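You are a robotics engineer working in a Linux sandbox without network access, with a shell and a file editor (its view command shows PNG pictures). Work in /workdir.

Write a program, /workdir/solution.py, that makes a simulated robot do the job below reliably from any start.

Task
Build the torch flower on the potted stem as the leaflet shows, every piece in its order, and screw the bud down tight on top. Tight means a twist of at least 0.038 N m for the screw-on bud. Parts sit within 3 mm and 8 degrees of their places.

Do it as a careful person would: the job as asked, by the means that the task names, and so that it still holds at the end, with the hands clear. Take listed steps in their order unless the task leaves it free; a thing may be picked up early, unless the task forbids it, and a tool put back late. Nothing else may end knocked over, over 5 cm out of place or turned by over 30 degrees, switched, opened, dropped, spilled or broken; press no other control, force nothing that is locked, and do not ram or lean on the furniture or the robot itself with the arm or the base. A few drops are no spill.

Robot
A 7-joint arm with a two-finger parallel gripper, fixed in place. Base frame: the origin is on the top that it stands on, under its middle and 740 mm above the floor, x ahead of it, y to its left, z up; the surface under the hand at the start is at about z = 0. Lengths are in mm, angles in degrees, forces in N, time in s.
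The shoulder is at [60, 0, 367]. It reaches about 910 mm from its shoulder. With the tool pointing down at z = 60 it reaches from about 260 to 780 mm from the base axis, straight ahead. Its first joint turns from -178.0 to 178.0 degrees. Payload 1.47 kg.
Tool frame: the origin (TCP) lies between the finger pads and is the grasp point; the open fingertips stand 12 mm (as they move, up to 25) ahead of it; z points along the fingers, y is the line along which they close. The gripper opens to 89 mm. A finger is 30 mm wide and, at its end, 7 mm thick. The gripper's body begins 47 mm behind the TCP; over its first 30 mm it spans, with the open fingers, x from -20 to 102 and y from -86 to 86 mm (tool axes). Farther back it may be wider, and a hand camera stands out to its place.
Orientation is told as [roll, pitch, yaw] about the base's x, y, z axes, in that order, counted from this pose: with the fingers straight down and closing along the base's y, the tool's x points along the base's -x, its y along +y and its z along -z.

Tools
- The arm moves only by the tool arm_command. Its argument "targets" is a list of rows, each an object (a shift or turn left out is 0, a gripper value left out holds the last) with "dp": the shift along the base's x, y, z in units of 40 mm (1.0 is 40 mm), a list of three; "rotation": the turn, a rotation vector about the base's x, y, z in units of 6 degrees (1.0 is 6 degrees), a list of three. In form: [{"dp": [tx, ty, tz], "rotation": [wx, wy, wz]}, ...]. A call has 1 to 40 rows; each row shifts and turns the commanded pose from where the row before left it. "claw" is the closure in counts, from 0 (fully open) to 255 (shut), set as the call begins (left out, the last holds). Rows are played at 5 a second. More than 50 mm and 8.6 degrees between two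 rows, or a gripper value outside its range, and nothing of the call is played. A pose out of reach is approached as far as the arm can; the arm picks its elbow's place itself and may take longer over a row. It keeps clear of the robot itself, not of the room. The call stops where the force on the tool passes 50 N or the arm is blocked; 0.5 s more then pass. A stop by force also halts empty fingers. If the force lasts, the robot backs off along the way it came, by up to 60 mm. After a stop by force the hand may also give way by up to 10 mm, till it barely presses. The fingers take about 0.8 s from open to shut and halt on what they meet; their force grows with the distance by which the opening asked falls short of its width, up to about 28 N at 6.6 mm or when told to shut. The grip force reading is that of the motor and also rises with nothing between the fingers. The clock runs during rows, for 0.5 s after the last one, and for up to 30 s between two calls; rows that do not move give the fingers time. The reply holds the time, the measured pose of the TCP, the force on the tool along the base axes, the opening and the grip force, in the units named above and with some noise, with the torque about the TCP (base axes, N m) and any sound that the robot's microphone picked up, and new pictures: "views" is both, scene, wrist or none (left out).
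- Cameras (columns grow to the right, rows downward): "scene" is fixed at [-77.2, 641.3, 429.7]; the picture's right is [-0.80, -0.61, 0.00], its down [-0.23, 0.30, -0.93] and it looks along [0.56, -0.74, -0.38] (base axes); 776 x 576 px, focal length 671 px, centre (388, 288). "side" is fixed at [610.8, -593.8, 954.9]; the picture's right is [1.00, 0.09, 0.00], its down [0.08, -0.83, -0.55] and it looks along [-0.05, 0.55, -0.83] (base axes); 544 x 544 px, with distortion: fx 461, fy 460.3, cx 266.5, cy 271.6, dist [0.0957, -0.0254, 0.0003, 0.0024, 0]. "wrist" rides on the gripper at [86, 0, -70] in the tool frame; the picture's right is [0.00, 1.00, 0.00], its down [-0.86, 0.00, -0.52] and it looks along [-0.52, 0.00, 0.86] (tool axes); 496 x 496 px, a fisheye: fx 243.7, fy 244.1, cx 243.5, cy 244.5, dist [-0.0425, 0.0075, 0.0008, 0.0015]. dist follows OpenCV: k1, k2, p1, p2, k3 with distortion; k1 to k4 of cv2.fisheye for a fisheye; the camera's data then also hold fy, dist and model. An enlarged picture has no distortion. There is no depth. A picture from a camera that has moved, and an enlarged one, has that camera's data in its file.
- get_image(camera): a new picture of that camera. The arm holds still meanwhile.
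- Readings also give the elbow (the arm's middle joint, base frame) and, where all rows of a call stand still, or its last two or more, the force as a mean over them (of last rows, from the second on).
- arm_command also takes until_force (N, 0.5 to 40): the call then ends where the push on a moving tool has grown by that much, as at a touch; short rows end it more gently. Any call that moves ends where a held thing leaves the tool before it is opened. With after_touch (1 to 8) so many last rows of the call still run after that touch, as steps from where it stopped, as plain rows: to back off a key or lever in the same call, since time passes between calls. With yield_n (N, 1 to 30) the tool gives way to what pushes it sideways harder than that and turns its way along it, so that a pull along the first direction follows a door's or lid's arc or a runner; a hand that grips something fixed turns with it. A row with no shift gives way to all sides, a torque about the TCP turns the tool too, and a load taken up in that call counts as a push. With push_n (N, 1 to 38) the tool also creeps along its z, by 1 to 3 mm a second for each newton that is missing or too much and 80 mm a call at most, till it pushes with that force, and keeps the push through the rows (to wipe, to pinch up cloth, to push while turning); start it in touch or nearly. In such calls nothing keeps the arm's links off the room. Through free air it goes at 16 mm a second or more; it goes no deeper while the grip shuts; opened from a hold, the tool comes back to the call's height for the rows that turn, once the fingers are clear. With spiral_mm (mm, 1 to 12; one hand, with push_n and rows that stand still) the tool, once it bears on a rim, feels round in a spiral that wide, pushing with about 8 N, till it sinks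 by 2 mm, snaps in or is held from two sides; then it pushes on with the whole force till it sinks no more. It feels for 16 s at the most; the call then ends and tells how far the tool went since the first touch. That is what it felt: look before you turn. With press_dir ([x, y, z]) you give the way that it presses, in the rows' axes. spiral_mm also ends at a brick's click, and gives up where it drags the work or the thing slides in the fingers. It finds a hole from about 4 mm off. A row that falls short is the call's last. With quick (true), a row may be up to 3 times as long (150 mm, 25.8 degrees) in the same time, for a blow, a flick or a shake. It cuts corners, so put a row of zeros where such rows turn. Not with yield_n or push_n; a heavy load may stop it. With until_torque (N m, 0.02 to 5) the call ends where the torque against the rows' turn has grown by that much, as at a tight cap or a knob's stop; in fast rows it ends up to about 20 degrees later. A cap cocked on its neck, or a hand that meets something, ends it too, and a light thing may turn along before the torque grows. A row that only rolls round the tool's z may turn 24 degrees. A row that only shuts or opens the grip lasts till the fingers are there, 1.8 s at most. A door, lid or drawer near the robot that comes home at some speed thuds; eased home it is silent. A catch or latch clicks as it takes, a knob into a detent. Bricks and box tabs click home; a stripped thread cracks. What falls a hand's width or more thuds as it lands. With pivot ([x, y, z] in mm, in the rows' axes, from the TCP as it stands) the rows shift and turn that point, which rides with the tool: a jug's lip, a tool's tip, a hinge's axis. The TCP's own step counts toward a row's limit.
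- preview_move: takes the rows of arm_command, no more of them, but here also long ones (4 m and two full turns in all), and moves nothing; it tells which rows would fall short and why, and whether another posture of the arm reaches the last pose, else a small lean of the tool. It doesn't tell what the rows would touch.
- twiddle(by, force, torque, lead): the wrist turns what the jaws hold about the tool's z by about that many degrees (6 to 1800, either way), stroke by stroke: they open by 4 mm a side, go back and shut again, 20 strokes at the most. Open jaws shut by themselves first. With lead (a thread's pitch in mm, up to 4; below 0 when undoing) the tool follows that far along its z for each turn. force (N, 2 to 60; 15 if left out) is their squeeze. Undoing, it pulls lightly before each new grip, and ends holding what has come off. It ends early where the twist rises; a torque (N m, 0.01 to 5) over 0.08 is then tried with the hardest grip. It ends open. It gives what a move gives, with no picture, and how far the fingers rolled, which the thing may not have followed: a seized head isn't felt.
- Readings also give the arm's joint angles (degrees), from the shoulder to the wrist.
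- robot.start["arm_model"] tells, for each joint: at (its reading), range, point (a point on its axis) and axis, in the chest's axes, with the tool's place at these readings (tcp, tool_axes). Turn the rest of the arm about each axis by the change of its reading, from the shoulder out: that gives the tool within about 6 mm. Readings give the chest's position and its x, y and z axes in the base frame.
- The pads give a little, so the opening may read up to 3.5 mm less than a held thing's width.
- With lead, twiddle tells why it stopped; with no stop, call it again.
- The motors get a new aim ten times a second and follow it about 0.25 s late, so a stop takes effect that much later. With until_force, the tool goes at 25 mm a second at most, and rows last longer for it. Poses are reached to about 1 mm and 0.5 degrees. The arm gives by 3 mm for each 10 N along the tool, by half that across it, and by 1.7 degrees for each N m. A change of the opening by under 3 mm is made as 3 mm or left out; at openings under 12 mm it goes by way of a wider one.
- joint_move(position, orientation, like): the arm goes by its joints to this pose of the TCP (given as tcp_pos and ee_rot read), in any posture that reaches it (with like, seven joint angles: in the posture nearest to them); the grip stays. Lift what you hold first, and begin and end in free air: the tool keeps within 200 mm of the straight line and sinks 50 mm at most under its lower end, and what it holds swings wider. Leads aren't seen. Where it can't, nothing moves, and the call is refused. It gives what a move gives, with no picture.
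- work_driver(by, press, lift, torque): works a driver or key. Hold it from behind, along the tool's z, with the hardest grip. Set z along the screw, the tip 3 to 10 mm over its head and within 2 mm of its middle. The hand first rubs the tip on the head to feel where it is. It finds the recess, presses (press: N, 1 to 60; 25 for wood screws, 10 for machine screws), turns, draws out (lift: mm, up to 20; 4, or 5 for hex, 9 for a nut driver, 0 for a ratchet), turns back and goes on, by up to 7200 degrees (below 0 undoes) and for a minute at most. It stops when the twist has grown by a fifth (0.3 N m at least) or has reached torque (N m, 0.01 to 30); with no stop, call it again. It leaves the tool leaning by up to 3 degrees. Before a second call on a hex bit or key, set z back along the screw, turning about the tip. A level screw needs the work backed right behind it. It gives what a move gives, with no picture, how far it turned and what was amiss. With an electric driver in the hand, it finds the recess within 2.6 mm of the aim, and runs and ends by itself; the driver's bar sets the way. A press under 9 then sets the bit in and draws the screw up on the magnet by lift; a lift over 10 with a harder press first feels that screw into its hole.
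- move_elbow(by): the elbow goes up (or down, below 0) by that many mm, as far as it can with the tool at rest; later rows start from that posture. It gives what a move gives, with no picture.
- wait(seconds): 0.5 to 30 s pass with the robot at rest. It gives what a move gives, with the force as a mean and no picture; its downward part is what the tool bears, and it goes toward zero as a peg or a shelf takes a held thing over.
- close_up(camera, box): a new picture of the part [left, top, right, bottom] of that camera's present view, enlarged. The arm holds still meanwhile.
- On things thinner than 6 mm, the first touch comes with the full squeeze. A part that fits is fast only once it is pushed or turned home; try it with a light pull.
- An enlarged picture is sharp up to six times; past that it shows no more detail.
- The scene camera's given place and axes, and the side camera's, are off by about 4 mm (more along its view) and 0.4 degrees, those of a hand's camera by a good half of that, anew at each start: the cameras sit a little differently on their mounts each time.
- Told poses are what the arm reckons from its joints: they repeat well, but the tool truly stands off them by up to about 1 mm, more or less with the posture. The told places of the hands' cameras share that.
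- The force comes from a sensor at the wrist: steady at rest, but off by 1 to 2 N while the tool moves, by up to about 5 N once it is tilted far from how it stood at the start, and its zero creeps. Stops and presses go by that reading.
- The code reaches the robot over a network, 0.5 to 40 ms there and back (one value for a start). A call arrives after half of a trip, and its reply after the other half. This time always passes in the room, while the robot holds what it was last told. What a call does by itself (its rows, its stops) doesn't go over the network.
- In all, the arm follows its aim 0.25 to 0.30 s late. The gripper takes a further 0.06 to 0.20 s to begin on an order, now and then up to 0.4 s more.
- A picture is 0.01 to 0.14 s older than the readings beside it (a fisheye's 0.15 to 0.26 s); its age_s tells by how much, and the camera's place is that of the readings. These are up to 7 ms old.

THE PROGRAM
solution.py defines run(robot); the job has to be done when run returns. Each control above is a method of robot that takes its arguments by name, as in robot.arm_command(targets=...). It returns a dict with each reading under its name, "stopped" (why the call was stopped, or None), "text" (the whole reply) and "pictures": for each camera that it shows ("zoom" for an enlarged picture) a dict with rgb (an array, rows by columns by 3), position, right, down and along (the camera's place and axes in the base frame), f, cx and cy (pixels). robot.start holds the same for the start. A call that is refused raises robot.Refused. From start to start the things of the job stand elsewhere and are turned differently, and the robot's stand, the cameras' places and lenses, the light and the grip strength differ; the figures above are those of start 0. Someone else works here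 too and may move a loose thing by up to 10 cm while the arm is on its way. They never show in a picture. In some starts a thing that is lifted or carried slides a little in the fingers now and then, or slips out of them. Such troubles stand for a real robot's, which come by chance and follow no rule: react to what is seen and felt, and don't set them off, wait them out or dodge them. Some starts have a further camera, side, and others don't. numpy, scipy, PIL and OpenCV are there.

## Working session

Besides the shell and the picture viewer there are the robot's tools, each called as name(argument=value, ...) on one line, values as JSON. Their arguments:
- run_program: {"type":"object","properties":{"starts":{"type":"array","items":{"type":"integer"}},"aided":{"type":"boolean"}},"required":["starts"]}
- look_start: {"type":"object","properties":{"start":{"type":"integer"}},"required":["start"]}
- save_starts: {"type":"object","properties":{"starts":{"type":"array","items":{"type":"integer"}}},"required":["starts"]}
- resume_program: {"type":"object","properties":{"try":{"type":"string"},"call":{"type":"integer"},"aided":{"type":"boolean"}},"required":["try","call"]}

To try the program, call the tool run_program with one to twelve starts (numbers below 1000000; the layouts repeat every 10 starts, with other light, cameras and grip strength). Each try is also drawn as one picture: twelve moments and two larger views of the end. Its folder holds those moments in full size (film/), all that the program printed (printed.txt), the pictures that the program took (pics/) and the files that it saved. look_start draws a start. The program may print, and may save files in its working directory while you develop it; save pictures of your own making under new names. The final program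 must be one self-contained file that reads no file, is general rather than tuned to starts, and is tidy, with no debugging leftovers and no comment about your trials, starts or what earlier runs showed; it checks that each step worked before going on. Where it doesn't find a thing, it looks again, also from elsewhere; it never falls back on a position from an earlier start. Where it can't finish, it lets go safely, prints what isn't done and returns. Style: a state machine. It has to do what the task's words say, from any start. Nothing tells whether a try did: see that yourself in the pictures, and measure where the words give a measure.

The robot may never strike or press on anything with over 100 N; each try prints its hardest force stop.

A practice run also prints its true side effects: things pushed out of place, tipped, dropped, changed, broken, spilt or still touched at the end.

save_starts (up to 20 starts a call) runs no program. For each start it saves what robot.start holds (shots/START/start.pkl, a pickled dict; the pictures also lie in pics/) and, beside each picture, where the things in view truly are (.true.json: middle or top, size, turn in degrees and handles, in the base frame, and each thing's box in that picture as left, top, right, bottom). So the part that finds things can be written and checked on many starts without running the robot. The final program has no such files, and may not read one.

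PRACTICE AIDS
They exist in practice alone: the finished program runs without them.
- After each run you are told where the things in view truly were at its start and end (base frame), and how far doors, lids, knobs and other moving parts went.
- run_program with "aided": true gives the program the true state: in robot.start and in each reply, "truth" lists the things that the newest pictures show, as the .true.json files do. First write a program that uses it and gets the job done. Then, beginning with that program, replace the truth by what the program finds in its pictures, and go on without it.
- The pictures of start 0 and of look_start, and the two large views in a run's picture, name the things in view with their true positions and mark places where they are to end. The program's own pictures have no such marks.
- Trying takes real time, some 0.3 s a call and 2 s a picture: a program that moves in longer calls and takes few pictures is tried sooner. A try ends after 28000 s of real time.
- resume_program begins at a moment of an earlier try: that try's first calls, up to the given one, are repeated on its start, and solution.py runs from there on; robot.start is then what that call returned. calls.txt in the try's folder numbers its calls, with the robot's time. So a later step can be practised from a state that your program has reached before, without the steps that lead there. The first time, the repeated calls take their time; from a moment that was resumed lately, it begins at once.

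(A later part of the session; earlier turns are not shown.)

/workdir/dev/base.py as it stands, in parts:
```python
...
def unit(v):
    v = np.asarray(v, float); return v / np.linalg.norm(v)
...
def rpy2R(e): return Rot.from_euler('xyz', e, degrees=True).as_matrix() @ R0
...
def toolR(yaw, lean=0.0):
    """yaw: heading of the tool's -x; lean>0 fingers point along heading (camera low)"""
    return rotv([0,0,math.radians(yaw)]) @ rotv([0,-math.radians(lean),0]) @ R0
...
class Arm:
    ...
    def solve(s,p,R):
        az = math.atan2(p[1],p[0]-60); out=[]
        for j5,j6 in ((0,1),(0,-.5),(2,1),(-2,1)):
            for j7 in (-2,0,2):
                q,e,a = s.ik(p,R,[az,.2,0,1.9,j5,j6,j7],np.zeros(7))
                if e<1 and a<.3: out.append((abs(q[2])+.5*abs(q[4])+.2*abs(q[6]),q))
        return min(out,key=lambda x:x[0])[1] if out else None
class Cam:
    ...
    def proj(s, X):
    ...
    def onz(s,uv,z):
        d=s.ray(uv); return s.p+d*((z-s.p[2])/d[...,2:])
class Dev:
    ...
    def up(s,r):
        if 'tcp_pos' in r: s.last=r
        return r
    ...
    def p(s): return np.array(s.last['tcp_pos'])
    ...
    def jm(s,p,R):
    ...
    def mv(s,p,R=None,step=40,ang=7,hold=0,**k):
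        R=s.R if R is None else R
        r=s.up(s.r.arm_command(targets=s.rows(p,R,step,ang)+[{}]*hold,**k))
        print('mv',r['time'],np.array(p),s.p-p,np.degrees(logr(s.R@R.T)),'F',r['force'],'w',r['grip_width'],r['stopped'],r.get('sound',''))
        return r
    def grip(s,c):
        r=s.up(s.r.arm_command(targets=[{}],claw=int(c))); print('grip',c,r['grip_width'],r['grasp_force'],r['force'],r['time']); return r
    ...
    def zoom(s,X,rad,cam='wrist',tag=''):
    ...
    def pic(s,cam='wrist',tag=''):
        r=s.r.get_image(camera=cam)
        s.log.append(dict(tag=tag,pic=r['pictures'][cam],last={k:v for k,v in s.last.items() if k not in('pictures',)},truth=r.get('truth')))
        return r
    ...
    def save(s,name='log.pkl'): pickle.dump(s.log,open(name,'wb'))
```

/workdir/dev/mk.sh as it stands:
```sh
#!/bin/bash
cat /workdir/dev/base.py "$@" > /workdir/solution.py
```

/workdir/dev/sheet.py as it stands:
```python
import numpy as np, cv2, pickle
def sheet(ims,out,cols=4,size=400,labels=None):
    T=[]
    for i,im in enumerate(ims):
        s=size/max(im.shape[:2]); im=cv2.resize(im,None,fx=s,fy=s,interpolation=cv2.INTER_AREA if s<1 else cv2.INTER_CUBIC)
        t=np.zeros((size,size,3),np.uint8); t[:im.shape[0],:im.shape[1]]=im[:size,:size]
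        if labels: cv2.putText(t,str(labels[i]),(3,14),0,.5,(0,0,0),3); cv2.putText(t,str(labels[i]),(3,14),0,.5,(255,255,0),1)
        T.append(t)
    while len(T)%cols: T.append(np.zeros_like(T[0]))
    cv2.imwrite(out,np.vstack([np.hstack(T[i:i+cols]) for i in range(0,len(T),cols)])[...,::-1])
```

View /workdir/v/a.png

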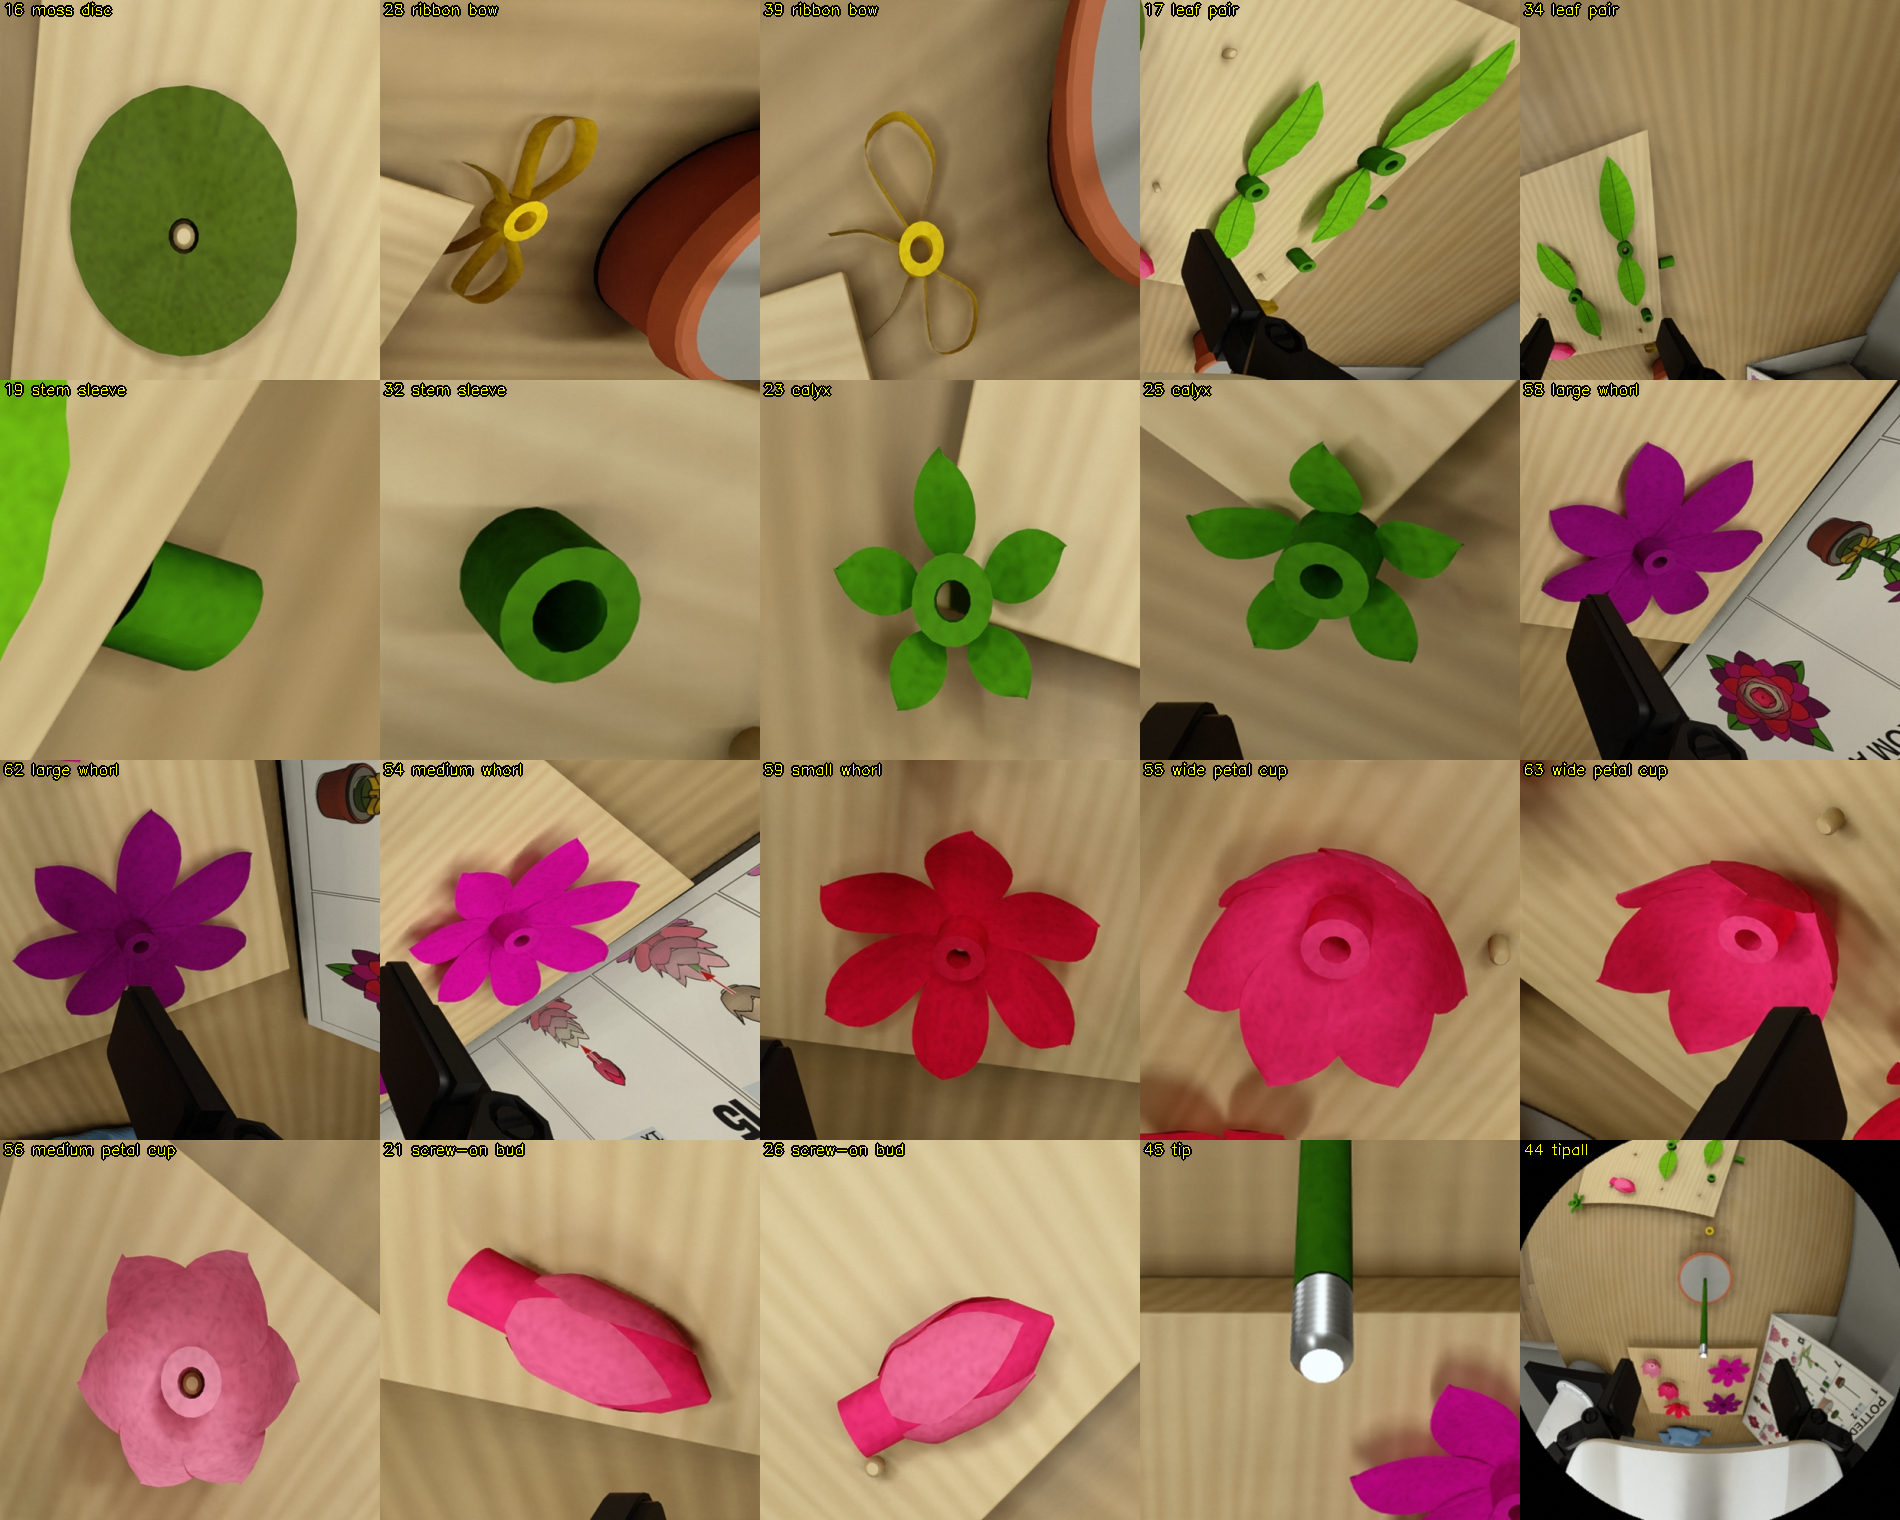

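View /workdir/v/b.png

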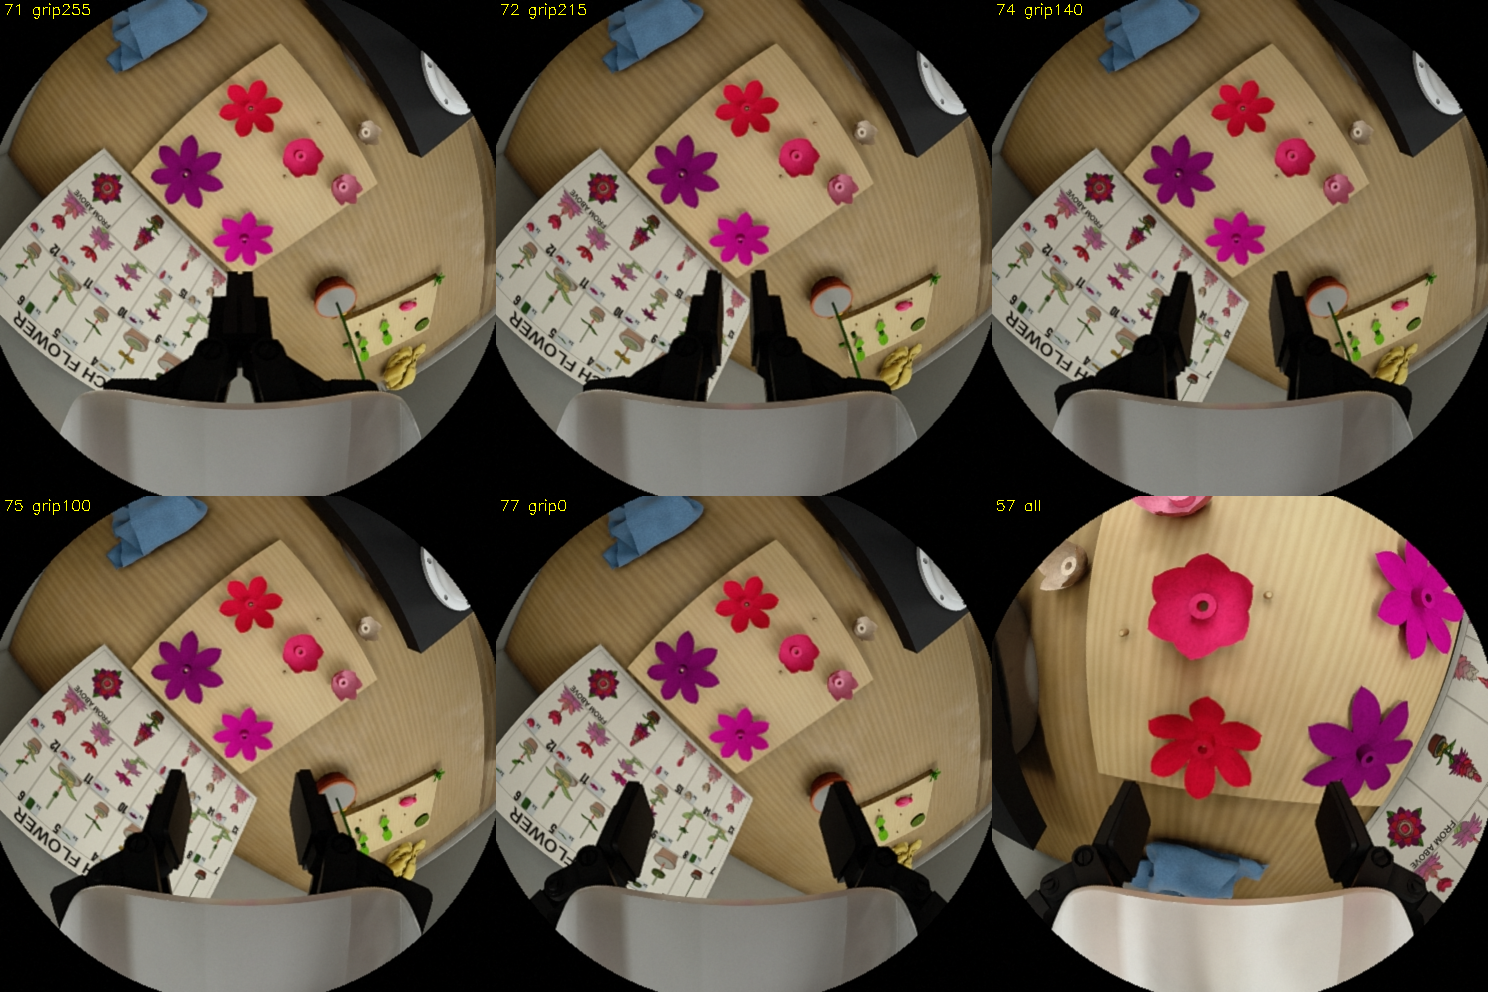

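```bash
cd /workdir; cat >> dev/base.py <<'E'
def tipz(w): return 59.098+math.sqrt(55**2-(w/2-9)**2)+61-150
def claw(w): return int(round(np.clip(255-w/0.3486,0,255)))
def tr(r,name,near=None):
    T=[t for t in r['truth'] if t['name']==name]
    if near is not None: T.sort(key=lambda t:np.linalg.norm(np.array(t['centre'])[:2]-near[:2]))
    return T[0] if T else None
def show(r,names=None):
    for t in r['truth']:
        if names is None or t['name'] in names: print('   ',t['name'],t['centre'],t['yaw'],t['tilt'])
E
cat > dev/e3.py <<'E'
def run(robot):
    d=Dev(robot); d.fixed=robot.start['pictures']; S=robot.start
    pot=np.array(tr(S,'weighted stem pot')['centre'])
    def do(name,near,w,h,yaw,yaw2,off=0,down=35):
        t=tr(S,name,np.array(near)); c=np.array(t['centre']); z0=t['foot_top_z'][0]
        c[:2]+=off*np.array([math.cos(math.radians(t['yaw'])),math.sin(math.radians(t['yaw']))])
        print('=====',name)
        R=toolR(yaw); p=np.array([c[0],c[1],z0+h+tipz(w)])
        d.mv([d.p[0],d.p[1],320]); d.jm([p[0],p[1],320],R); d.grip(claw(w+12))
        d.mv(p+[0,0,20],R); d.mv(p,R,until_force=5); 
        d.grip(claw(w-7)); d.zoom([c[0],c[1],z0+8],40,tag=name)
        pg=d.p; rel=R.T@(np.array([c[0],c[1],z0])-pg); rel[1]=0
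        d.mv([p[0],p[1],320],R); R=toolR(yaw2); d.jm([pot[0],pot[1],320],R)
        tip=np.array([pot[0],pot[1],237.])
        for k,o in enumerate([(0,0)]+[(1.8*math.cos(a),1.8*math.sin(a)) for a in np.arange(6)*math.pi/3]):
            q=tip+[o[0],o[1],0]-R@rel
            d.mv(q+[0,0,4],R)
            if k==0: d.zoom(tip+[0,0,5],30,tag=name); d.zoom(tip+[0,0,5],40,'scene',tag=name)
            r=d.mv(q-[0,0,10],R,until_force=4)
            if not r['stopped']: break
        r=d.mv(q-[0,0,down],R,until_force=8)
        r=d.grip(claw(w+10)); print(r['text'][-300:] if 'sound' in r['text'] or 'thud' in r['text'] else '')
        d.mv([d.p[0],d.p[1],320],R)
        show(d.zoom([pot[0],pot[1],130],130,'scene',tag=name),[name,'weighted stem pot','leaf pair'])
    do('moss disc',[0,0],54,1.5,160,160)
    do('leaf pair',[611,-391],15,2,165,165)
    do('stem sleeve',[518,-379],14,2,165,165)
    do('leaf pair',[590,-312],15,7,83,83-8+90-90)
    do('calyx',[0,0],15,6,148,148,off=-2.4)
    do('medium whorl',[0,0],16,7,180,180,off=-2.6)
    do('small whorl',[0,0],16,8,180,180)
    do('wide petal cup',[0,0],54,15,180,180,down=20)
    d.save()
E
dev/mk.sh dev/e3.py
```

```text
(no output)
```

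run_program(starts=[9], aided=true)

```text
start 9: the program ran to its end; ended at 156 s after 136 calls; force stops 0; side effects: none; picture: runs/005_start9/film.png
truly, at the start (base frame, mm): weighted stem pot middle [341.0, -368.0, 118.0], turned 123.0 degrees; moss disc middle [684.0, -199.0, 23.0], turned 165.0 degrees; ribbon bow middle [419.0, -375.0, 6.0], turned -96.0 degrees; leaf pair middle [611.0, -391.0, 26.0], turned 165.0 degrees; stem sleeve middle [567.0, -428.0, 6.0], turned 165.0 degrees; leaf pair middle [590.0, -312.0, 26.0], turned -7.0 degrees; stem sleeve middle [518.0, -379.0, 26.0], turned -111.0 degrees; calyx middle [518.0, -117.0, 24.0], turned 148.0 degrees; large whorl middle [-26.0, -418.0, 26.0], turned 180.0 degrees; medium whorl middle [114.0, -423.0, 26.0], turned 180.0 degrees; small whorl middle [-35.0, -285.0, 29.0], turned 180.0 degrees; wide petal cup middle [61.0, -273.0, 35.0], turned -1.0 degrees; medium petal cup middle [140.0, -245.0, 35.0], turned -180.0 degrees; narrow petal cup middle [94.0, -158.0, 17.0], turned 146.0 degrees; screw-on bud middle [523.0, -229.0, 30.0], turned -35.0 degrees; greenery board middle [600.0, -280.0, 13.0], turned 165.0 degrees
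truly, at the end (base frame, mm): weighted stem pot middle [341.0, -368.0, 118.0], turned 123.0 degrees; moss disc middle [341.0, -369.0, 46.0], turned 178.0 degrees; ribbon bow middle [419.0, -375.0, 6.0], turned -96.0 degrees; leaf pair middle [341.0, -367.0, 59.0], turned 161.0 degrees; stem sleeve middle [567.0, -428.0, 6.0], turned 165.0 degrees; leaf pair middle [341.0, -368.0, 73.0], turned -15.0 degrees; stem sleeve middle [490.0, -328.0, 26.0], turned -116.0 degrees; calyx middle [340.0, -365.0, 85.0], turned 105.0 degrees; large whorl middle [-26.0, -418.0, 26.0], turned -180.0 degrees; medium whorl middle [339.0, -368.0, 98.0], turned -179.0 degrees; small whorl middle [341.0, -368.0, 117.0], turned -179.0 degrees; wide petal cup middle [341.0, -368.0, 137.0], turned 4.0 degrees; medium petal cup middle [140.0, -245.0, 35.0], turned -180.0 degrees; narrow petal cup middle [94.0, -158.0, 17.0], turned 146.0 degrees; screw-on bud middle [522.0, -229.0, 30.0], turned -35.0 degrees; greenery board middle [600.0, -279.0, 13.0], turned 165.0 degrees
0.3  0.4 -0.9] [ 0.2 -0.2  0.1] F [-0.3, -0.1, 0.4] w 16.0 None 
jm 131.9 [ 341. -368.  320.] [ 0.7 -0.1  0.4] [ 0.3 -0.2  0.1] [-53.1, -0.6, 0.4, 118.8, 0.3, 61.9, -53.0] [-53.  -1.   0. 119.  -0.  62. -53.] None
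mv 132.9 [ 341.1 -368.   278.7] [-0.4  0.2  0.1] [-0.1  0.2  0.1] F [-0.3, 0.2, 0.1] w 16.0 None 
mv 134.0 [ 341.1 -368.   264.7] [-0.2 -0.4 -0.6] [-0.1  0.2 -0.4] F [0.0, 0.4, 0.3] w 16.0 None 
mv 135.5 [ 341.1 -368.   239.7] [-0.2  0.   0.1] [ 0.1 -0.3  0.1] F [-0.2, 0.1, -0.1] w 16.0 None 
grip 180 26.0 0.1 [-0.2, 0.0, -0.1] 136.5
0.04, 0.0]
grip_width: 26.0
grasp_force: 0.1
joint angles: [-52.6, 5.1, -0.2, 126.2, 0.4, 48.7, -53.1]
elbow: [107.0, -62.1, 654.1]
joints allow a turn about the tool's z of: [230.0, -120.0]
chest position: [0.0, 0.1, 367.0]
chest axes: [[1.0, 0.0, 0.0], [0.0, 1.0, 0.0], [0.0, 0.0, 1.0]]
heard: thud
mv 137.6 [ 340.9 -367.9  320. ] [0.2 0.4 0.3] [-0.2  0.1  0.1] F [-0.2, -0.1, -0.4] w 26.0 None 
    weighted stem pot [341.0, -368.0, 118.0] 123.0 0
    leaf pair [341.0, -367.0, 59.0] 161.0 0
    leaf pair [341.0, -368.0, 73.0] -15.0 0
    small whorl [341.0, -368.0, 117.0] -179.0 0
===== wide petal cup
mv 138.4 [ 341.1 -367.5  320. ] [ 0.2 -0.2  0.6] [0. 0. 0.] F [-0.3, 0.0, -0.2] w 26.0 None 
refused [np.float64(61.0), np.float64(-273.0), 320] it found no way there; nothing moved
grip 66 66.0 0.0 [-0.3, -0.2, -0.2] 139.9
mv 142.4 [  61.   -273.     75.07] [-0.2   0.7  -0.67] [-0.1 -0.   0.2] F [-0.1, 0.4, -0.1] w 66.0 None 
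mv 143.8 [  61.   -273.     55.07] [ 0.3  -0.6  -0.27] [-0.1  0.1 -0.3] F [0.2, 0.0, 0.1] w 66.0 None 
grip 120 49.6 14.4 [-0.2, 0.1, -0.3] 145.9
mv 149.2 [  61. -273.  320.] [-0.6 -0.1 -0.3] [-0.  -0.1 -0.2] F [-0.2, 0.3, -0.3] w 49.6 None 
jm 150.8 [ 341. -368.  320.] [ 1.4 -0.3 -0.3] [ 0.1 -0.1 -0.1] [-54.2, -0.5, 1.6, 118.8, 0.1, 61.7, -52.6] [-53.  -1.   0. 119.  -0.  62. -53.] None
mv 151.8 [ 341.4 -368.   278.1] [-1.2  0.2  0.1] [-0.  -0.1 -0.1] F [-0.2, 0.2, 0.3] w 49.6 None 
mv 153.0 [ 341.4 -368.   264.1] [-0.5  0.   0.6] [-0.2  0.3  0.4] F [-0.2, 0.1, 0.4] w 49.6 None 
mv 153.9 [ 341.4 -368.   254.1] [-0.3 -0.1 -0.1] [-0.  -0.1 -0.2] F [-0.3, 0.0, -0.1] w 49.2 None 
grip 71 64.4 0.0 [0.1, -0.1, 0.0] 155.1

mv 156.0 [ 341.6 -367.9  320. ] [-0.1  0.4  0.5] [-0.1 -0.2 -0.2] F [0.0, 0.2, 0.2] w 64.4 None 
    weighted stem pot [341.0, -368.0, 118.0] 123.0 0
    leaf pair [341.0, -367.0, 59.0] 161.0 0
    leaf pair [341.0, -368.0, 73.0] -15.0 0
    wide petal cup [341.0, -368.0, 137.0] 4.0 0
```

```bash
cd /workdir; grep -v -e '^joint' -e '^chest' -e '^elbow' -e '^gr.*:' -e '^jm' runs/005_start9/printed.txt | grep -e ==== -e '^grip' -e heard -e '^    ' -e 'force' -e 'touch'| cut -c1-150; python3 - <<'E'
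exec(open('/workdir/dev/base.py').read()); exec(open('/workdir/dev/sheet.py').read())
L=pickle.load(open('runs/005_start9/log.pkl','rb'))
print(len(L))
ids=[0,1,2,3,4,5,9,12,13,16,17,21,25,26,28,29,30,31]
sheet([L[i]['pic']['rgb'] for i in ids],'v/a.png',6,300,[f"{i} {L[i]['tag']}" for i in ids])
E
```

```text
===== moss disc
grip 66 66.0 0.1 [0.1, -0.3, 0.0] 5.6
grip 120 53.6 26.9 [-0.3, 0.1, -0.2] 10.7
grip 71 64.4 0.1 [-0.1, -0.4, -0.2] 19.7
heard: thud
    weighted stem pot [341.0, -368.0, 118.0] 123.0 0
    moss disc [341.0, -369.0, 47.0] 178.0 0
    leaf pair [611.0, -391.0, 26.0] 165.0 0
    leaf pair [590.0, -312.0, 26.0] -7.0 0
===== leaf pair
grip 178 26.4 0.1 [0.0, -0.2, -0.1] 25.0
grip 232 17.2 26.1 [0.1, -0.4, 0.0] 29.6
grip 183 25.2 0.0 [-0.2, 0.0, -0.1] 39.4
heard: thud
    weighted stem pot [341.0, -368.0, 118.0] 123.0 0
    leaf pair [341.0, -367.0, 59.0] 161.0 0
    leaf pair [590.0, -312.0, 26.0] -7.0 0
===== stem sleeve
grip 180 25.2 0.0 [0.0, 0.5, 0.1] 45.1
grip 235 6.4 0.1 [0.1, 0.2, -0.1] 49.5
grip 186 24.4 0.2 [-0.1, 0.3, -0.1] 59.7
    weighted stem pot [341.0, -368.0, 118.0] 123.0 0
    leaf pair [341.0, -367.0, 59.0] 161.0 0
    stem sleeve [567.0, -428.0, 6.0] 165.0 90
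    leaf pair [590.0, -312.0, 26.0] -7.0 0
    stem sleeve [490.0, -328.0, 26.0] -116.0 0
===== leaf pair
grip 178 27.6 0.0 [0.1, -0.2, 0.1] 65.8
grip 232 16.0 18.5 [-0.2, 0.1, -0.2] 70.6
grip 183 25.2 0.1 [0.0, 0.1, -0.1] 79.3
    weighted stem pot [341.0, -368.0, 118.0] 123.0 0
    leaf pair [341.0, -367.0, 59.0] 161.0 0
    leaf pair [341.0, -368.0, 73.0] -15.0 0
===== calyx
grip 178 25.2 0.0 [-0.3, 0.1, -0.3] 85.1
mv 88.7 [ 520.04 -118.27   49.08] [-0.74 -1.33  1.82] [-0.31  0.07 -0.2 ] F [0.1, 0.4, 0.6] w 25.2 stopped in row 1: the force on the tool changed by 
grip 232 16.0 19.3 [-0.3, 0.3, 0.1] 90.0
grip 183 24.8 0.0 [0.1, 0.5, 0.2] 98.5
    weighted stem pot [341.0, -368.0, 118.0] 123.0 0
    leaf pair [341.0, -367.0, 59.0] 161.0 0
    leaf pair [341.0, -368.0, 73.0] -15.0 0
    calyx [340.0, -365.0, 85.0] 105.0 0
===== medium whorl
grip 175 28.0 0.1 [0.1, 0.1, -0.2] 103.8
mv 107.4 [ 116.6  -423.     50.09] [0.6  0.   1.31] [ 0.   0.1 -0.1] F [-0.2, 0.0, 0.5] w 28.0 stopped in row 1: the force on the tool changed by as m
grip 229 16.0 18.7 [0.0, 0.1, -0.2] 108.8
grip 180 26.0 0.0 [-0.1, 0.0, -0.1] 118.3
heard: thud
    weighted stem pot [341.0, -368.0, 118.0] 123.0 0
    leaf pair [341.0, -367.0, 59.0] 161.0 0
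    leaf pair [341.0, -368.0, 73.0] -15.0 0
    medium whorl [339.0, -368.0, 99.0] -179.0 0
===== small whorl
grip 175 26.0 0.0 [0.0, 0.1, -0.1] 123.0
mv 126.5 [ -35.   -285.     51.09] [ 0.   -0.2   4.61] [-0.1 -0.3 -0.1] F [0.0, 0.5, 2.0] w 28.8 stopped in row 1: the force on the tool changed by as
grip 229 16.0 18.2 [0.1, 0.2, -0.1] 127.8
grip 180 26.0 0.1 [-0.2, 0.0, -0.1] 136.5
heard: thud
    weighted stem pot [341.0, -368.0, 118.0] 123.0 0
    leaf pair [341.0, -367.0, 59.0] 161.0 0
    leaf pair [341.0, -368.0, 73.0] -15.0 0
    small whorl [341.0, -368.0, 117.0] -179.0 0
===== wide petal cup
grip 66 66.0 0.0 [-0.3, -0.2, -0.2] 139.9
grip 120 49.6 14.4 [-0.2, 0.1, -0.3] 145.9
grip 71 64.4 0.0 [0.1, -0.1, 0.0] 155.1
    weighted stem pot [341.0, -368.0, 118.0] 123.0 0
    leaf pair [341.0, -367.0, 59.0] 161.0 0
    leaf pair [341.0, -368.0, 73.0] -15.0 0
    wide petal cup [341.0, -368.0, 137.0] 4.0 0
32
```

View /workdir/v/a.png

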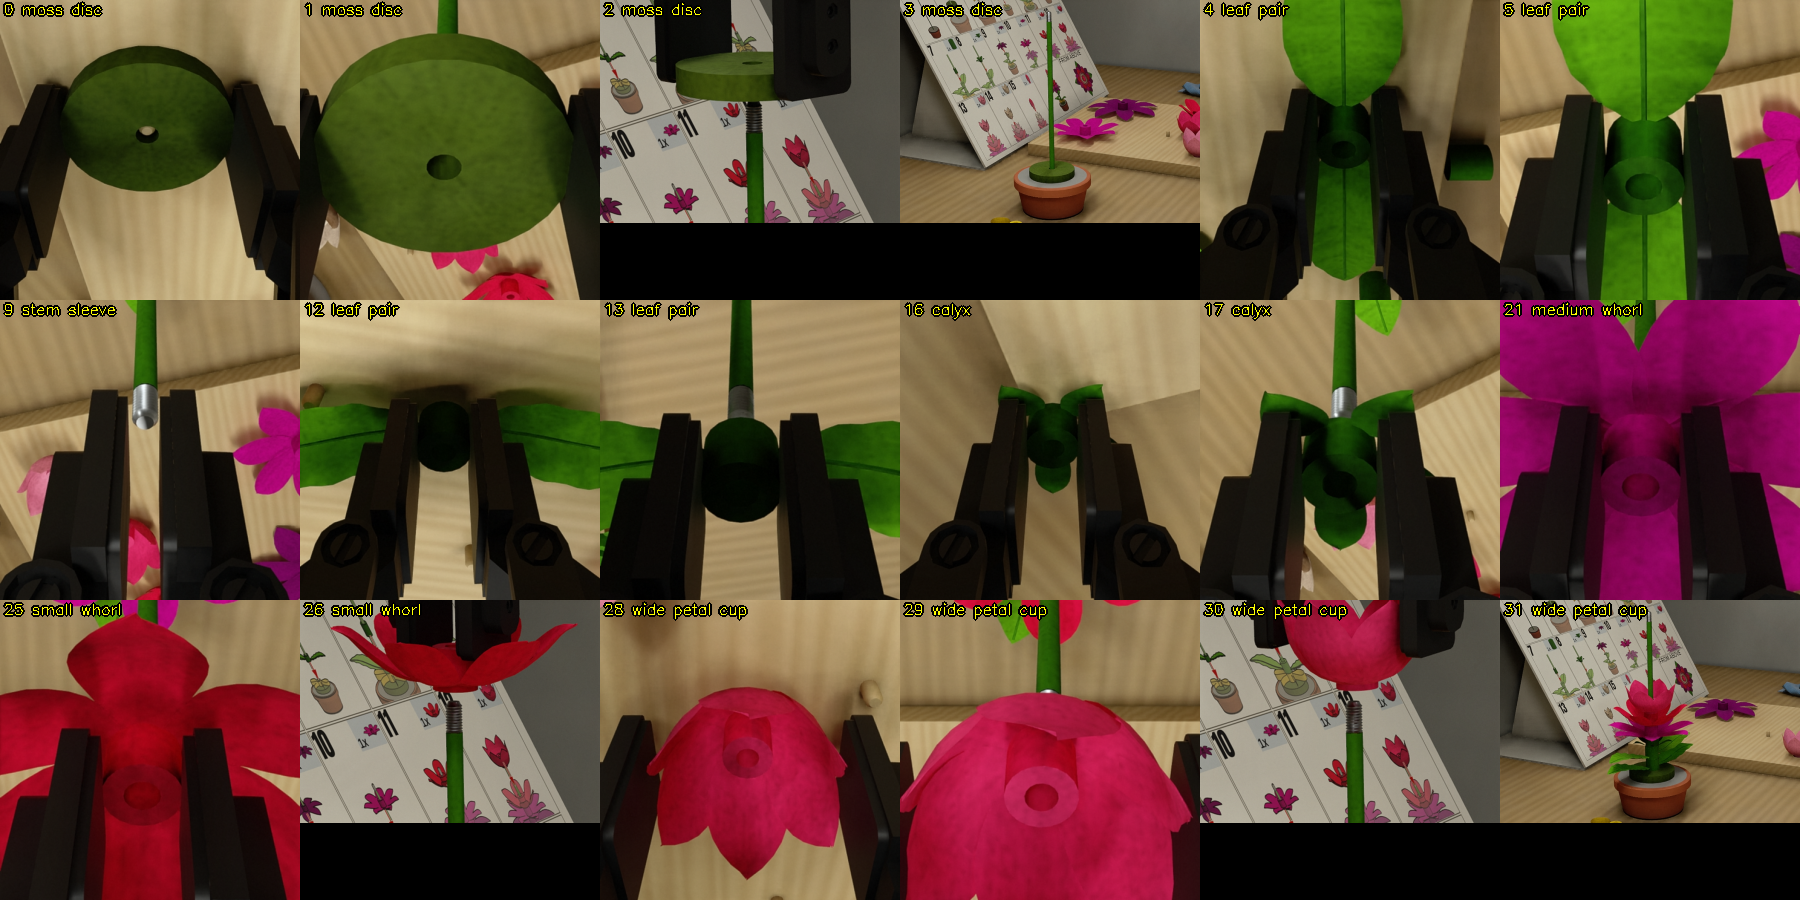

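```bash
cd /workdir; python3 - <<'E'
exec(open('/workdir/dev/base.py').read())
L=pickle.load(open('runs/004_start9/log.pkl','rb'))
k=496/380
def tri(rs):
    A=sum(np.eye(3)-np.outer(d,d) for p,d in rs); b=sum((np.eye(3)-np.outer(d,d))@p for p,d in rs); return np.linalg.solve(A,b)
a,b=Cam(L[21]['pic']),Cam(L[26]['pic'])
print(a.onz(np.array([710-380,1397-1140])*k,30), a.onz(np.array([468-380,1275-1140])*k,30))
print(b.onz(np.array([1053-760,1317-1140])*k,30), b.onz(np.array([852-760,1430-1140])*k,30))
E
cat > dev/e4.py <<'E'
def run(robot):
    d=Dev(robot); d.fixed=robot.start['pictures']; S=robot.start
    pot=np.array(tr(S,'weighted stem pot')['centre'])
    # hand pictures
    for yaw in (115,205):
        d.jm([480,-150,300],toolR(yaw))
        for c in (0,210):
            d.grip(c); d.zoom(np.array([480,-150,380.]),130,'scene','hand')
    t=tr(d.pic(),'screw-on bud'); c=np.array(t['centre']); print(t)
    ax=np.array([math.cos(math.radians(55)),math.sin(math.radians(55)),0])
    import sys
    ax=AX
    head=math.degrees(math.atan2(-ax[1],-ax[0]))
    R=toolR(head,-40)
    R=toolR(head+180,-0.0)
    d.save()
AX=np.array([1.,0,0])
E
```

```text
[ 505.68 -250.73   30.  ] [ 537.54 -204.29   30.  ]
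[ 507.79 -250.89   30.  ] [ 539.98 -204.35   30.  ]
```

```bash
cd /workdir; cat > dev/e4.py <<'E'
def run(robot):
    d=Dev(robot); d.fixed=robot.start['pictures']; S=robot.start
    pot=np.array(tr(S,'weighted stem pot')['centre'])
    for yaw in (100,190):
        d.jm([480,-150,300],toolR(yaw))
        for c in (0,210):
            d.grip(c); d.zoom(np.array([480,-150,380.]),130,'scene','hand')
    t=tr(d.pic(),'screw-on bud'); c=np.array(t['centre']); print(t)
    h=math.radians(t['yaw']-90); ax=np.array([math.cos(h),math.sin(h),0])
    R=toolR(t['yaw']-90,-45)
    g=c+ax*3
    p=g-R@np.array([-8,0,18.])
    d.grip(claw(40))
    d.jm(p+[0,0,150],R); d.mv(p+[0,0,20],R); d.mv(p,R,until_force=5); d.grip(255); d.zoom(c,40,tag='bud')
    rel=R.T@(c-ax*28-d.p); rel[1]=0; axl=R.T@ax
    d.mv(p+[0,0,280],R); d.zoom(d.p+d.R@(rel+axl*28),40,tag='bud')
    R=toolR(-20,45); print(R@axl)
    tip=np.array([pot[0],pot[1],237.]); q=tip-R@rel
    d.jm(q+[0,0,40],R); d.mv(q+[0,0,4],R); d.zoom(tip+[0,0,20],45,'scene','bud'); d.zoom(tip+[0,0,20],45,tag='bud')
    r=d.mv(q-[0,0,15],R,until_force=4); print(r['text']); d.zoom(tip+[0,0,20],45,'scene','bud')
    d.grip(claw(40)); d.mv(d.p-R[:,2]*50,R); show(d.zoom(tip+[0,0,20],45,'scene','bud'),['screw-on bud'])
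    d.mv([d.p[0],d.p[1],370],R)
    R=toolR(130); d.jm([pot[0],pot[1],370],R); d.mv([pot[0],pot[1],237+35],R,until_force=5)
    d.grip(255); show(d.zoom(tip+[0,0,20],45,'scene','bud'),['screw-on bud'])
    for k in range(3):
        r=d.up(robot.twiddle(by=720,force=15,torque=0.06,lead=1.0)); print(r['text'])
        show(d.zoom(tip+[0,0,20],45,'scene','bud'),['screw-on bud','weighted stem pot'])
    d.save()
E
dev/mk.sh dev/e4.py
```

```text
(no output)
```

run_program(starts=[9], aided=true)

```text
start 9: the program ran to its end; ended at 187 s after 39 calls; force stops 0; side effects: none; picture: runs/006_start9/film.png
truly, at the start (base frame, mm): weighted stem pot middle [341.0, -368.0, 118.0], turned 123.0 degrees; moss disc middle [684.0, -199.0, 23.0], turned 165.0 degrees; ribbon bow middle [419.0, -375.0, 6.0], turned -96.0 degrees; leaf pair middle [611.0, -391.0, 26.0], turned 165.0 degrees; stem sleeve middle [567.0, -428.0, 6.0], turned 165.0 degrees; leaf pair middle [590.0, -312.0, 26.0], turned -7.0 degrees; stem sleeve middle [518.0, -379.0, 26.0], turned -111.0 degrees; calyx middle [518.0, -117.0, 24.0], turned 148.0 degrees; large whorl middle [-26.0, -418.0, 26.0], turned 180.0 degrees; medium whorl middle [114.0, -423.0, 26.0], turned 180.0 degrees; small whorl middle [-35.0, -285.0, 29.0], turned 180.0 degrees; wide petal cup middle [61.0, -273.0, 35.0], turned -1.0 degrees; medium petal cup middle [140.0, -245.0, 35.0], turned -180.0 degrees; narrow petal cup middle [94.0, -158.0, 17.0], turned 146.0 degrees; screw-on bud middle [523.0, -229.0, 30.0], turned -35.0 degrees; greenery board middle [600.0, -280.0, 13.0], turned 165.0 degrees
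truly, at the end (base frame, mm): weighted stem pot middle [344.0, -371.0, 118.0], turned 110.0 degrees; moss disc middle [684.0, -199.0, 23.0], turned 165.0 degrees; ribbon bow middle [419.0, -375.0, 6.0], turned -96.0 degrees; leaf pair middle [611.0, -391.0, 26.0], turned 165.0 degrees; stem sleeve middle [567.0, -428.0, 6.0], turned 165.0 degrees; leaf pair middle [590.0, -312.0, 26.0], turned -7.0 degrees; stem sleeve middle [518.0, -379.0, 26.0], turned -111.0 degrees; calyx middle [518.0, -117.0, 24.0], turned 148.0 degrees; large whorl middle [-26.0, -418.0, 26.0], turned 180.0 degrees; medium whorl middle [114.0, -423.0, 26.0], turned 180.0 degrees; small whorl middle [-35.0, -285.0, 29.0], turned 180.0 degrees; wide petal cup middle [61.0, -273.0, 35.0], turned -1.0 degrees; medium petal cup middle [140.0, -245.0, 35.0], turned -180.0 degrees; narrow petal cup middle [94.0, -158.0, 17.0], turned 146.0 degrees; screw-on bud middle [344.0, -371.0, 254.0], turned 144.0 degrees; greenery board middle [600.0, -280.0, 13.0], turned 165.0 degrees
4, 80.3, 26.6, 69.6]
elbow: [52.0, 4.0, 665.0]
joints allow a turn about the tool's z of: [100.0, -240.0]
chest position: [0.0, 0.1, 367.0]
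chest axes: [[1.0, 0.0, 0.0], [0.0, 1.0, 0.0], [0.0, 0.0, 1.0]]
stopped in row 1: the force on the tool changed by as much as was asked; the commanded pose now lies on the row's line, as far along as the tool got
grip 140 40.4 0.1 [0.8, 0.4, 0.0] 29.1
mv 30.1 [ 289.78 -350.01  304.26] [1.02 0.61 0.14] [-0.03  0.12 -0.17] F [0.8, 0.7, 0.0] w 40.4 None 
    screw-on bud [341.0, -369.0, 260.0] 145.0 0
mv 31.1 [ 290.8 -349.4  370. ] [-0.8  0.5 -0.2] [ 0.07  0.19 -0.1 ] F [0.6, 0.4, -0.2] w 40.4 None 
jm 33.8 [ 341. -368.  370.] [0.1 0.3 0.1] [ 0.22  0.05 -0.  ] [-50.8, -2.6, -1.8, 112.6, 0.0, 70.1, -2.6] [-53.  -3.   0. 113.  -0.  70.  -3.] None
mv 38.3 [ 341. -368.  272.] [-0.1 -0.2  0. ] [-0.08 -0.06 -0.2 ] F [-0.1, -0.2, 0.0] w 40.4 None 
grip 255 23.2 27.7 [-0.5, -0.6, 0.0] 39.6
    screw-on bud [341.0, -368.0, 260.0] 145.0 0
time: 88.3
tcp_pos: [340.9, -368.7, 270.9]
ee_rot: [-0.1, 1.2, 129.8]
force: [0.2, 0.2, -0.2]
mean force: [0.15, 0.14, -0.12]
torque: [-0.02, 0.01, -0.01]
grip_width: 34.8
grasp_force: 0.1
joint angles: [-34.6, 1.8, -18.3, 124.9, 0.9, 52.2, -3.1]
elbow: [99.0, -46.9, 657.9]
chest position: [0.0, 0.1, 367.0]
chest axes: [[1.0, 0.0, 0.0], [0.0, 1.0, 0.0], [0.0, 0.0, 1.0]]
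fingers rolled: 720.0
strokes: 6
    weighted stem pot [341.0, -369.0, 118.0] 123.0 0
    screw-on bud [341.0, -369.0, 258.0] 146.0 0
time: 137.7
tcp_pos: [340.1, -368.6, 268.9]
ee_rot: [-0.1, 1.9, 129.2]
force: [-0.1, 0.2, 0.1]
mean force: [-0.09, 0.19, 0.13]
torque: [-0.01, -0.02, 0.0]
grip_width: 34.8
grasp_force: 0.0
joint angles: [-29.4, 1.5, -23.6, 125.9, 1.0, 50.9, -2.8]
elbow: [98.1, -46.2, 658.9]
chest position: [0.0, 0.1, 367.0]
chest axes: [[1.0, 0.0, 0.0], [0.0, 1.0, 0.0], [0.0, 0.0, 1.0]]
fingers rolled: 720.0
strokes: 6
    weighted stem pot [342.0, -369.0, 118.0] 122.0 0
    screw-on bud [342.0, -369.0, 256.0] 146.0 0
time: 187.0
tcp_pos: [339.2, -366.6, 269.1]
ee_rot: [0.3, 2.7, 129.3]
force: [-0.2, 0.0, 0.2]
mean force: [-0.08, -0.07, 0.38]
torque: [0.01, -0.05, -0.01]
grip_width: 35.2
grasp_force: 0.0
joint angles: [-27.2, 0.5, -25.5, 127.1, 0.1, 49.8, -1.9]
elbow: [94.2, -43.0, 659.9]
chest position: [0.0, 0.1, 367.0]
chest axes: [[1.0, 0.0, 0.0], [0.0, 1.0, 0.0], [0.0, 0.0, 1.0]]
fingers rolled: 720.0
strokes: 6
    weighted stem pot [344.0, -371.0, 118.0] 110.0 0
    screw-on bud [344.0, -371.0, 254.0] 144.0 0
```

```bash
cd /workdir; head -32 runs/006_start9/printed.txt | cut -c1-190; python3 - <<'E'
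exec(open('/workdir/dev/base.py').read()); exec(open('/workdir/dev/sheet.py').read())
L=pickle.load(open('runs/006_start9/log.pkl','rb'))
print(len(L))
ids=[5,6,7,8,9,10,11,12,14]
sheet([L[i]['pic']['rgb'] for i in ids],'v/a.png',5,330,[f"{i} {L[i]['tag']}" for i in ids])
# hand with tool-frame grid
ims=[]
for i,pl in ((0,0),(1,0),(2,1),(3,1)):
    l=L[i]; c=Cam(l['pic']); R=rpy2R(l['last']['ee_rot']); p=np.array(l['last']['tcp_pos'])
    print(R.T@unit(c.p-p))
    A,Z=np.meshgrid(np.arange(-115,125,.5),np.arange(-200,40,.5))
    v=R.T@unit(c.p-p); ax=0 if abs(v[1])>abs(v[0]) else 1
    X=np.zeros(A.shape+(3,)); X[...,ax]=A; X[...,2]=Z
    uv=c.proj(p+X@R.T).astype(np.float32); im=cv2.remap(c.rgb,uv[...,0],uv[...,1],1)
    im=np.clip((im/255.)**.6*255,0,255).astype(np.uint8)
    for a in range(-100,121,20): cv2.line(im,((a+115)*2,0),((a+115)*2,480),(0,200,255) if a else (255,0,0),1); cv2.putText(im,str(a),((a+115)*2-10,475),0,.35,(255,255,0))
    for z in range(-200,40,20): cv2.line(im,(0,(z+200)*2),(480,(z+200)*2),(0,200,255) if z else (255,0,0),1); cv2.putText(im,str(z),(0,(z+200)*2),0,.35,(255,255,0))
    ims.append(im)
sheet(ims,'v/b.png',4,480)
E
```

```text
jm 2.4 [ 480 -150  300] [ 0.2 -0.1 -0.5] [-0.02  0.1   0.3 ] [-19.7, -2.7, 0.0, 124.6, 0.0, 58.1, 60.1] [-20.  -3.   0. 125.  -0.  58.  60.] None
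grip 0 88.8 0.1 [0.0, -0.1, -0.4] 3.1
refused [352, -72, 614, 189] -72 is not a number from 0 to 576
grip 210 16.0 0.1 [0.0, 0.1, -0.1] 4.7
refused [352, -72, 614, 189] -72 is not a number from 0 to 576
jm 7.3 [ 480 -150  300] [0.1 0.1 0.1] [0.  0.  0.1] [-17.2, -2.7, -2.5, 124.7, -0.1, 58.1, -29.6] [-20.  -3.   0. 125.  -0.  58. -30.] None
grip 0 88.4 0.1 [-0.1, 0.0, -0.1] 9.0
refused [352, -72, 614, 189] -72 is not a number from 0 to 576
grip 210 16.0 0.0 [-0.3, 0.0, -0.1] 10.6
refused [352, -72, 614, 189] -72 is not a number from 0 to 576
{'name': 'screw-on bud', 'centre': [523.0, -229.0, 30.0], 'size': [24.0, 24.0, 56.0], 'yaw': -35.0, 'tilt': 90, 'foot_top_z': [15.0, 45.0]}
grip 140 40.0 0.1 [-0.3, -0.1, -0.1] 11.8
jm 14.6 [ 517.22 -237.25  198.38] [ 0.28 -0.25  0.22] [ 0.  -0.  -0.2] [-47.2, 25.1, 3.7, 112.9, 50.3, 62.2, -131.1] [ -45.   25.    2.  113.   51.   63. -132.] None
mv 15.9 [ 517.22 -237.25   68.38] [-0.42  0.05 -0.68] [ 0.04 -0.12  0.23] F [0.4, 2.3, -1.6] w 40.0 None 
mv 17.3 [ 517.22 -237.25   48.38] [0.08 0.15 0.02] [ 0.  -0.  -0.1] F [0.3, 2.6, -1.6] w 40.0 None 
grip 255 23.6 27.9 [0.5, 1.7, -0.6] 18.4
mv 20.4 [ 517.22 -237.25  328.38] [-0.72 -0.35 -0.88] [0.12 0.17 0.11] F [0.0, 2.0, -2.0] w 23.6 None 
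[ 0. -0.  1.]
jm 25.8 [ 323.24 -361.54  314.72] [-0.24  0.24 -0.22] [ 0.06 -0.24 -0.16] [-57.9, -18.4, -2.6, 149.5, 68.1, 28.9, 83.4] [-58. -18.  -2. 149.  68.  29.  84.] None
mv 26.6 [ 323.24 -361.54  278.72] [ 0.06 -0.36 -0.32] [-0.13  0.26 -0.11] F [1.1, 0.5, -1.1] w 23.6 None 
mv 28.0 [ 323.24 -361.54  259.72] [-0.34 -0.66  9.18] [-0.  -0.   0.3] F [0.5, 0.0, 0.1] w 23.6 stopped in row 1: the force on the tool changed by as much as was asked; the commanded pose no
time: 28.0
tcp_pos: [322.9, -362.2, 268.9]
ee_rot: [0.0, -45.0, -19.7]
force: [0.5, 0.0, 0.1]
torque: [0.06, -0.11, -0.09]
grip_width: 23.6
grasp_force: 27.8
joint angles: [-55.1, -11.5, -4.6, 149.4, 80.3, 26.6, 69.6]
elbow: [52.0, 4.0, 665.0]
joints allow a turn about the tool's z of: [100.0, -240.0]
chest position: [0.0, 0.1, 367.0]
11Traceback (most recent call last):
  File "<stdin>", line 5, in <module>
IndexError: list index out of range
```

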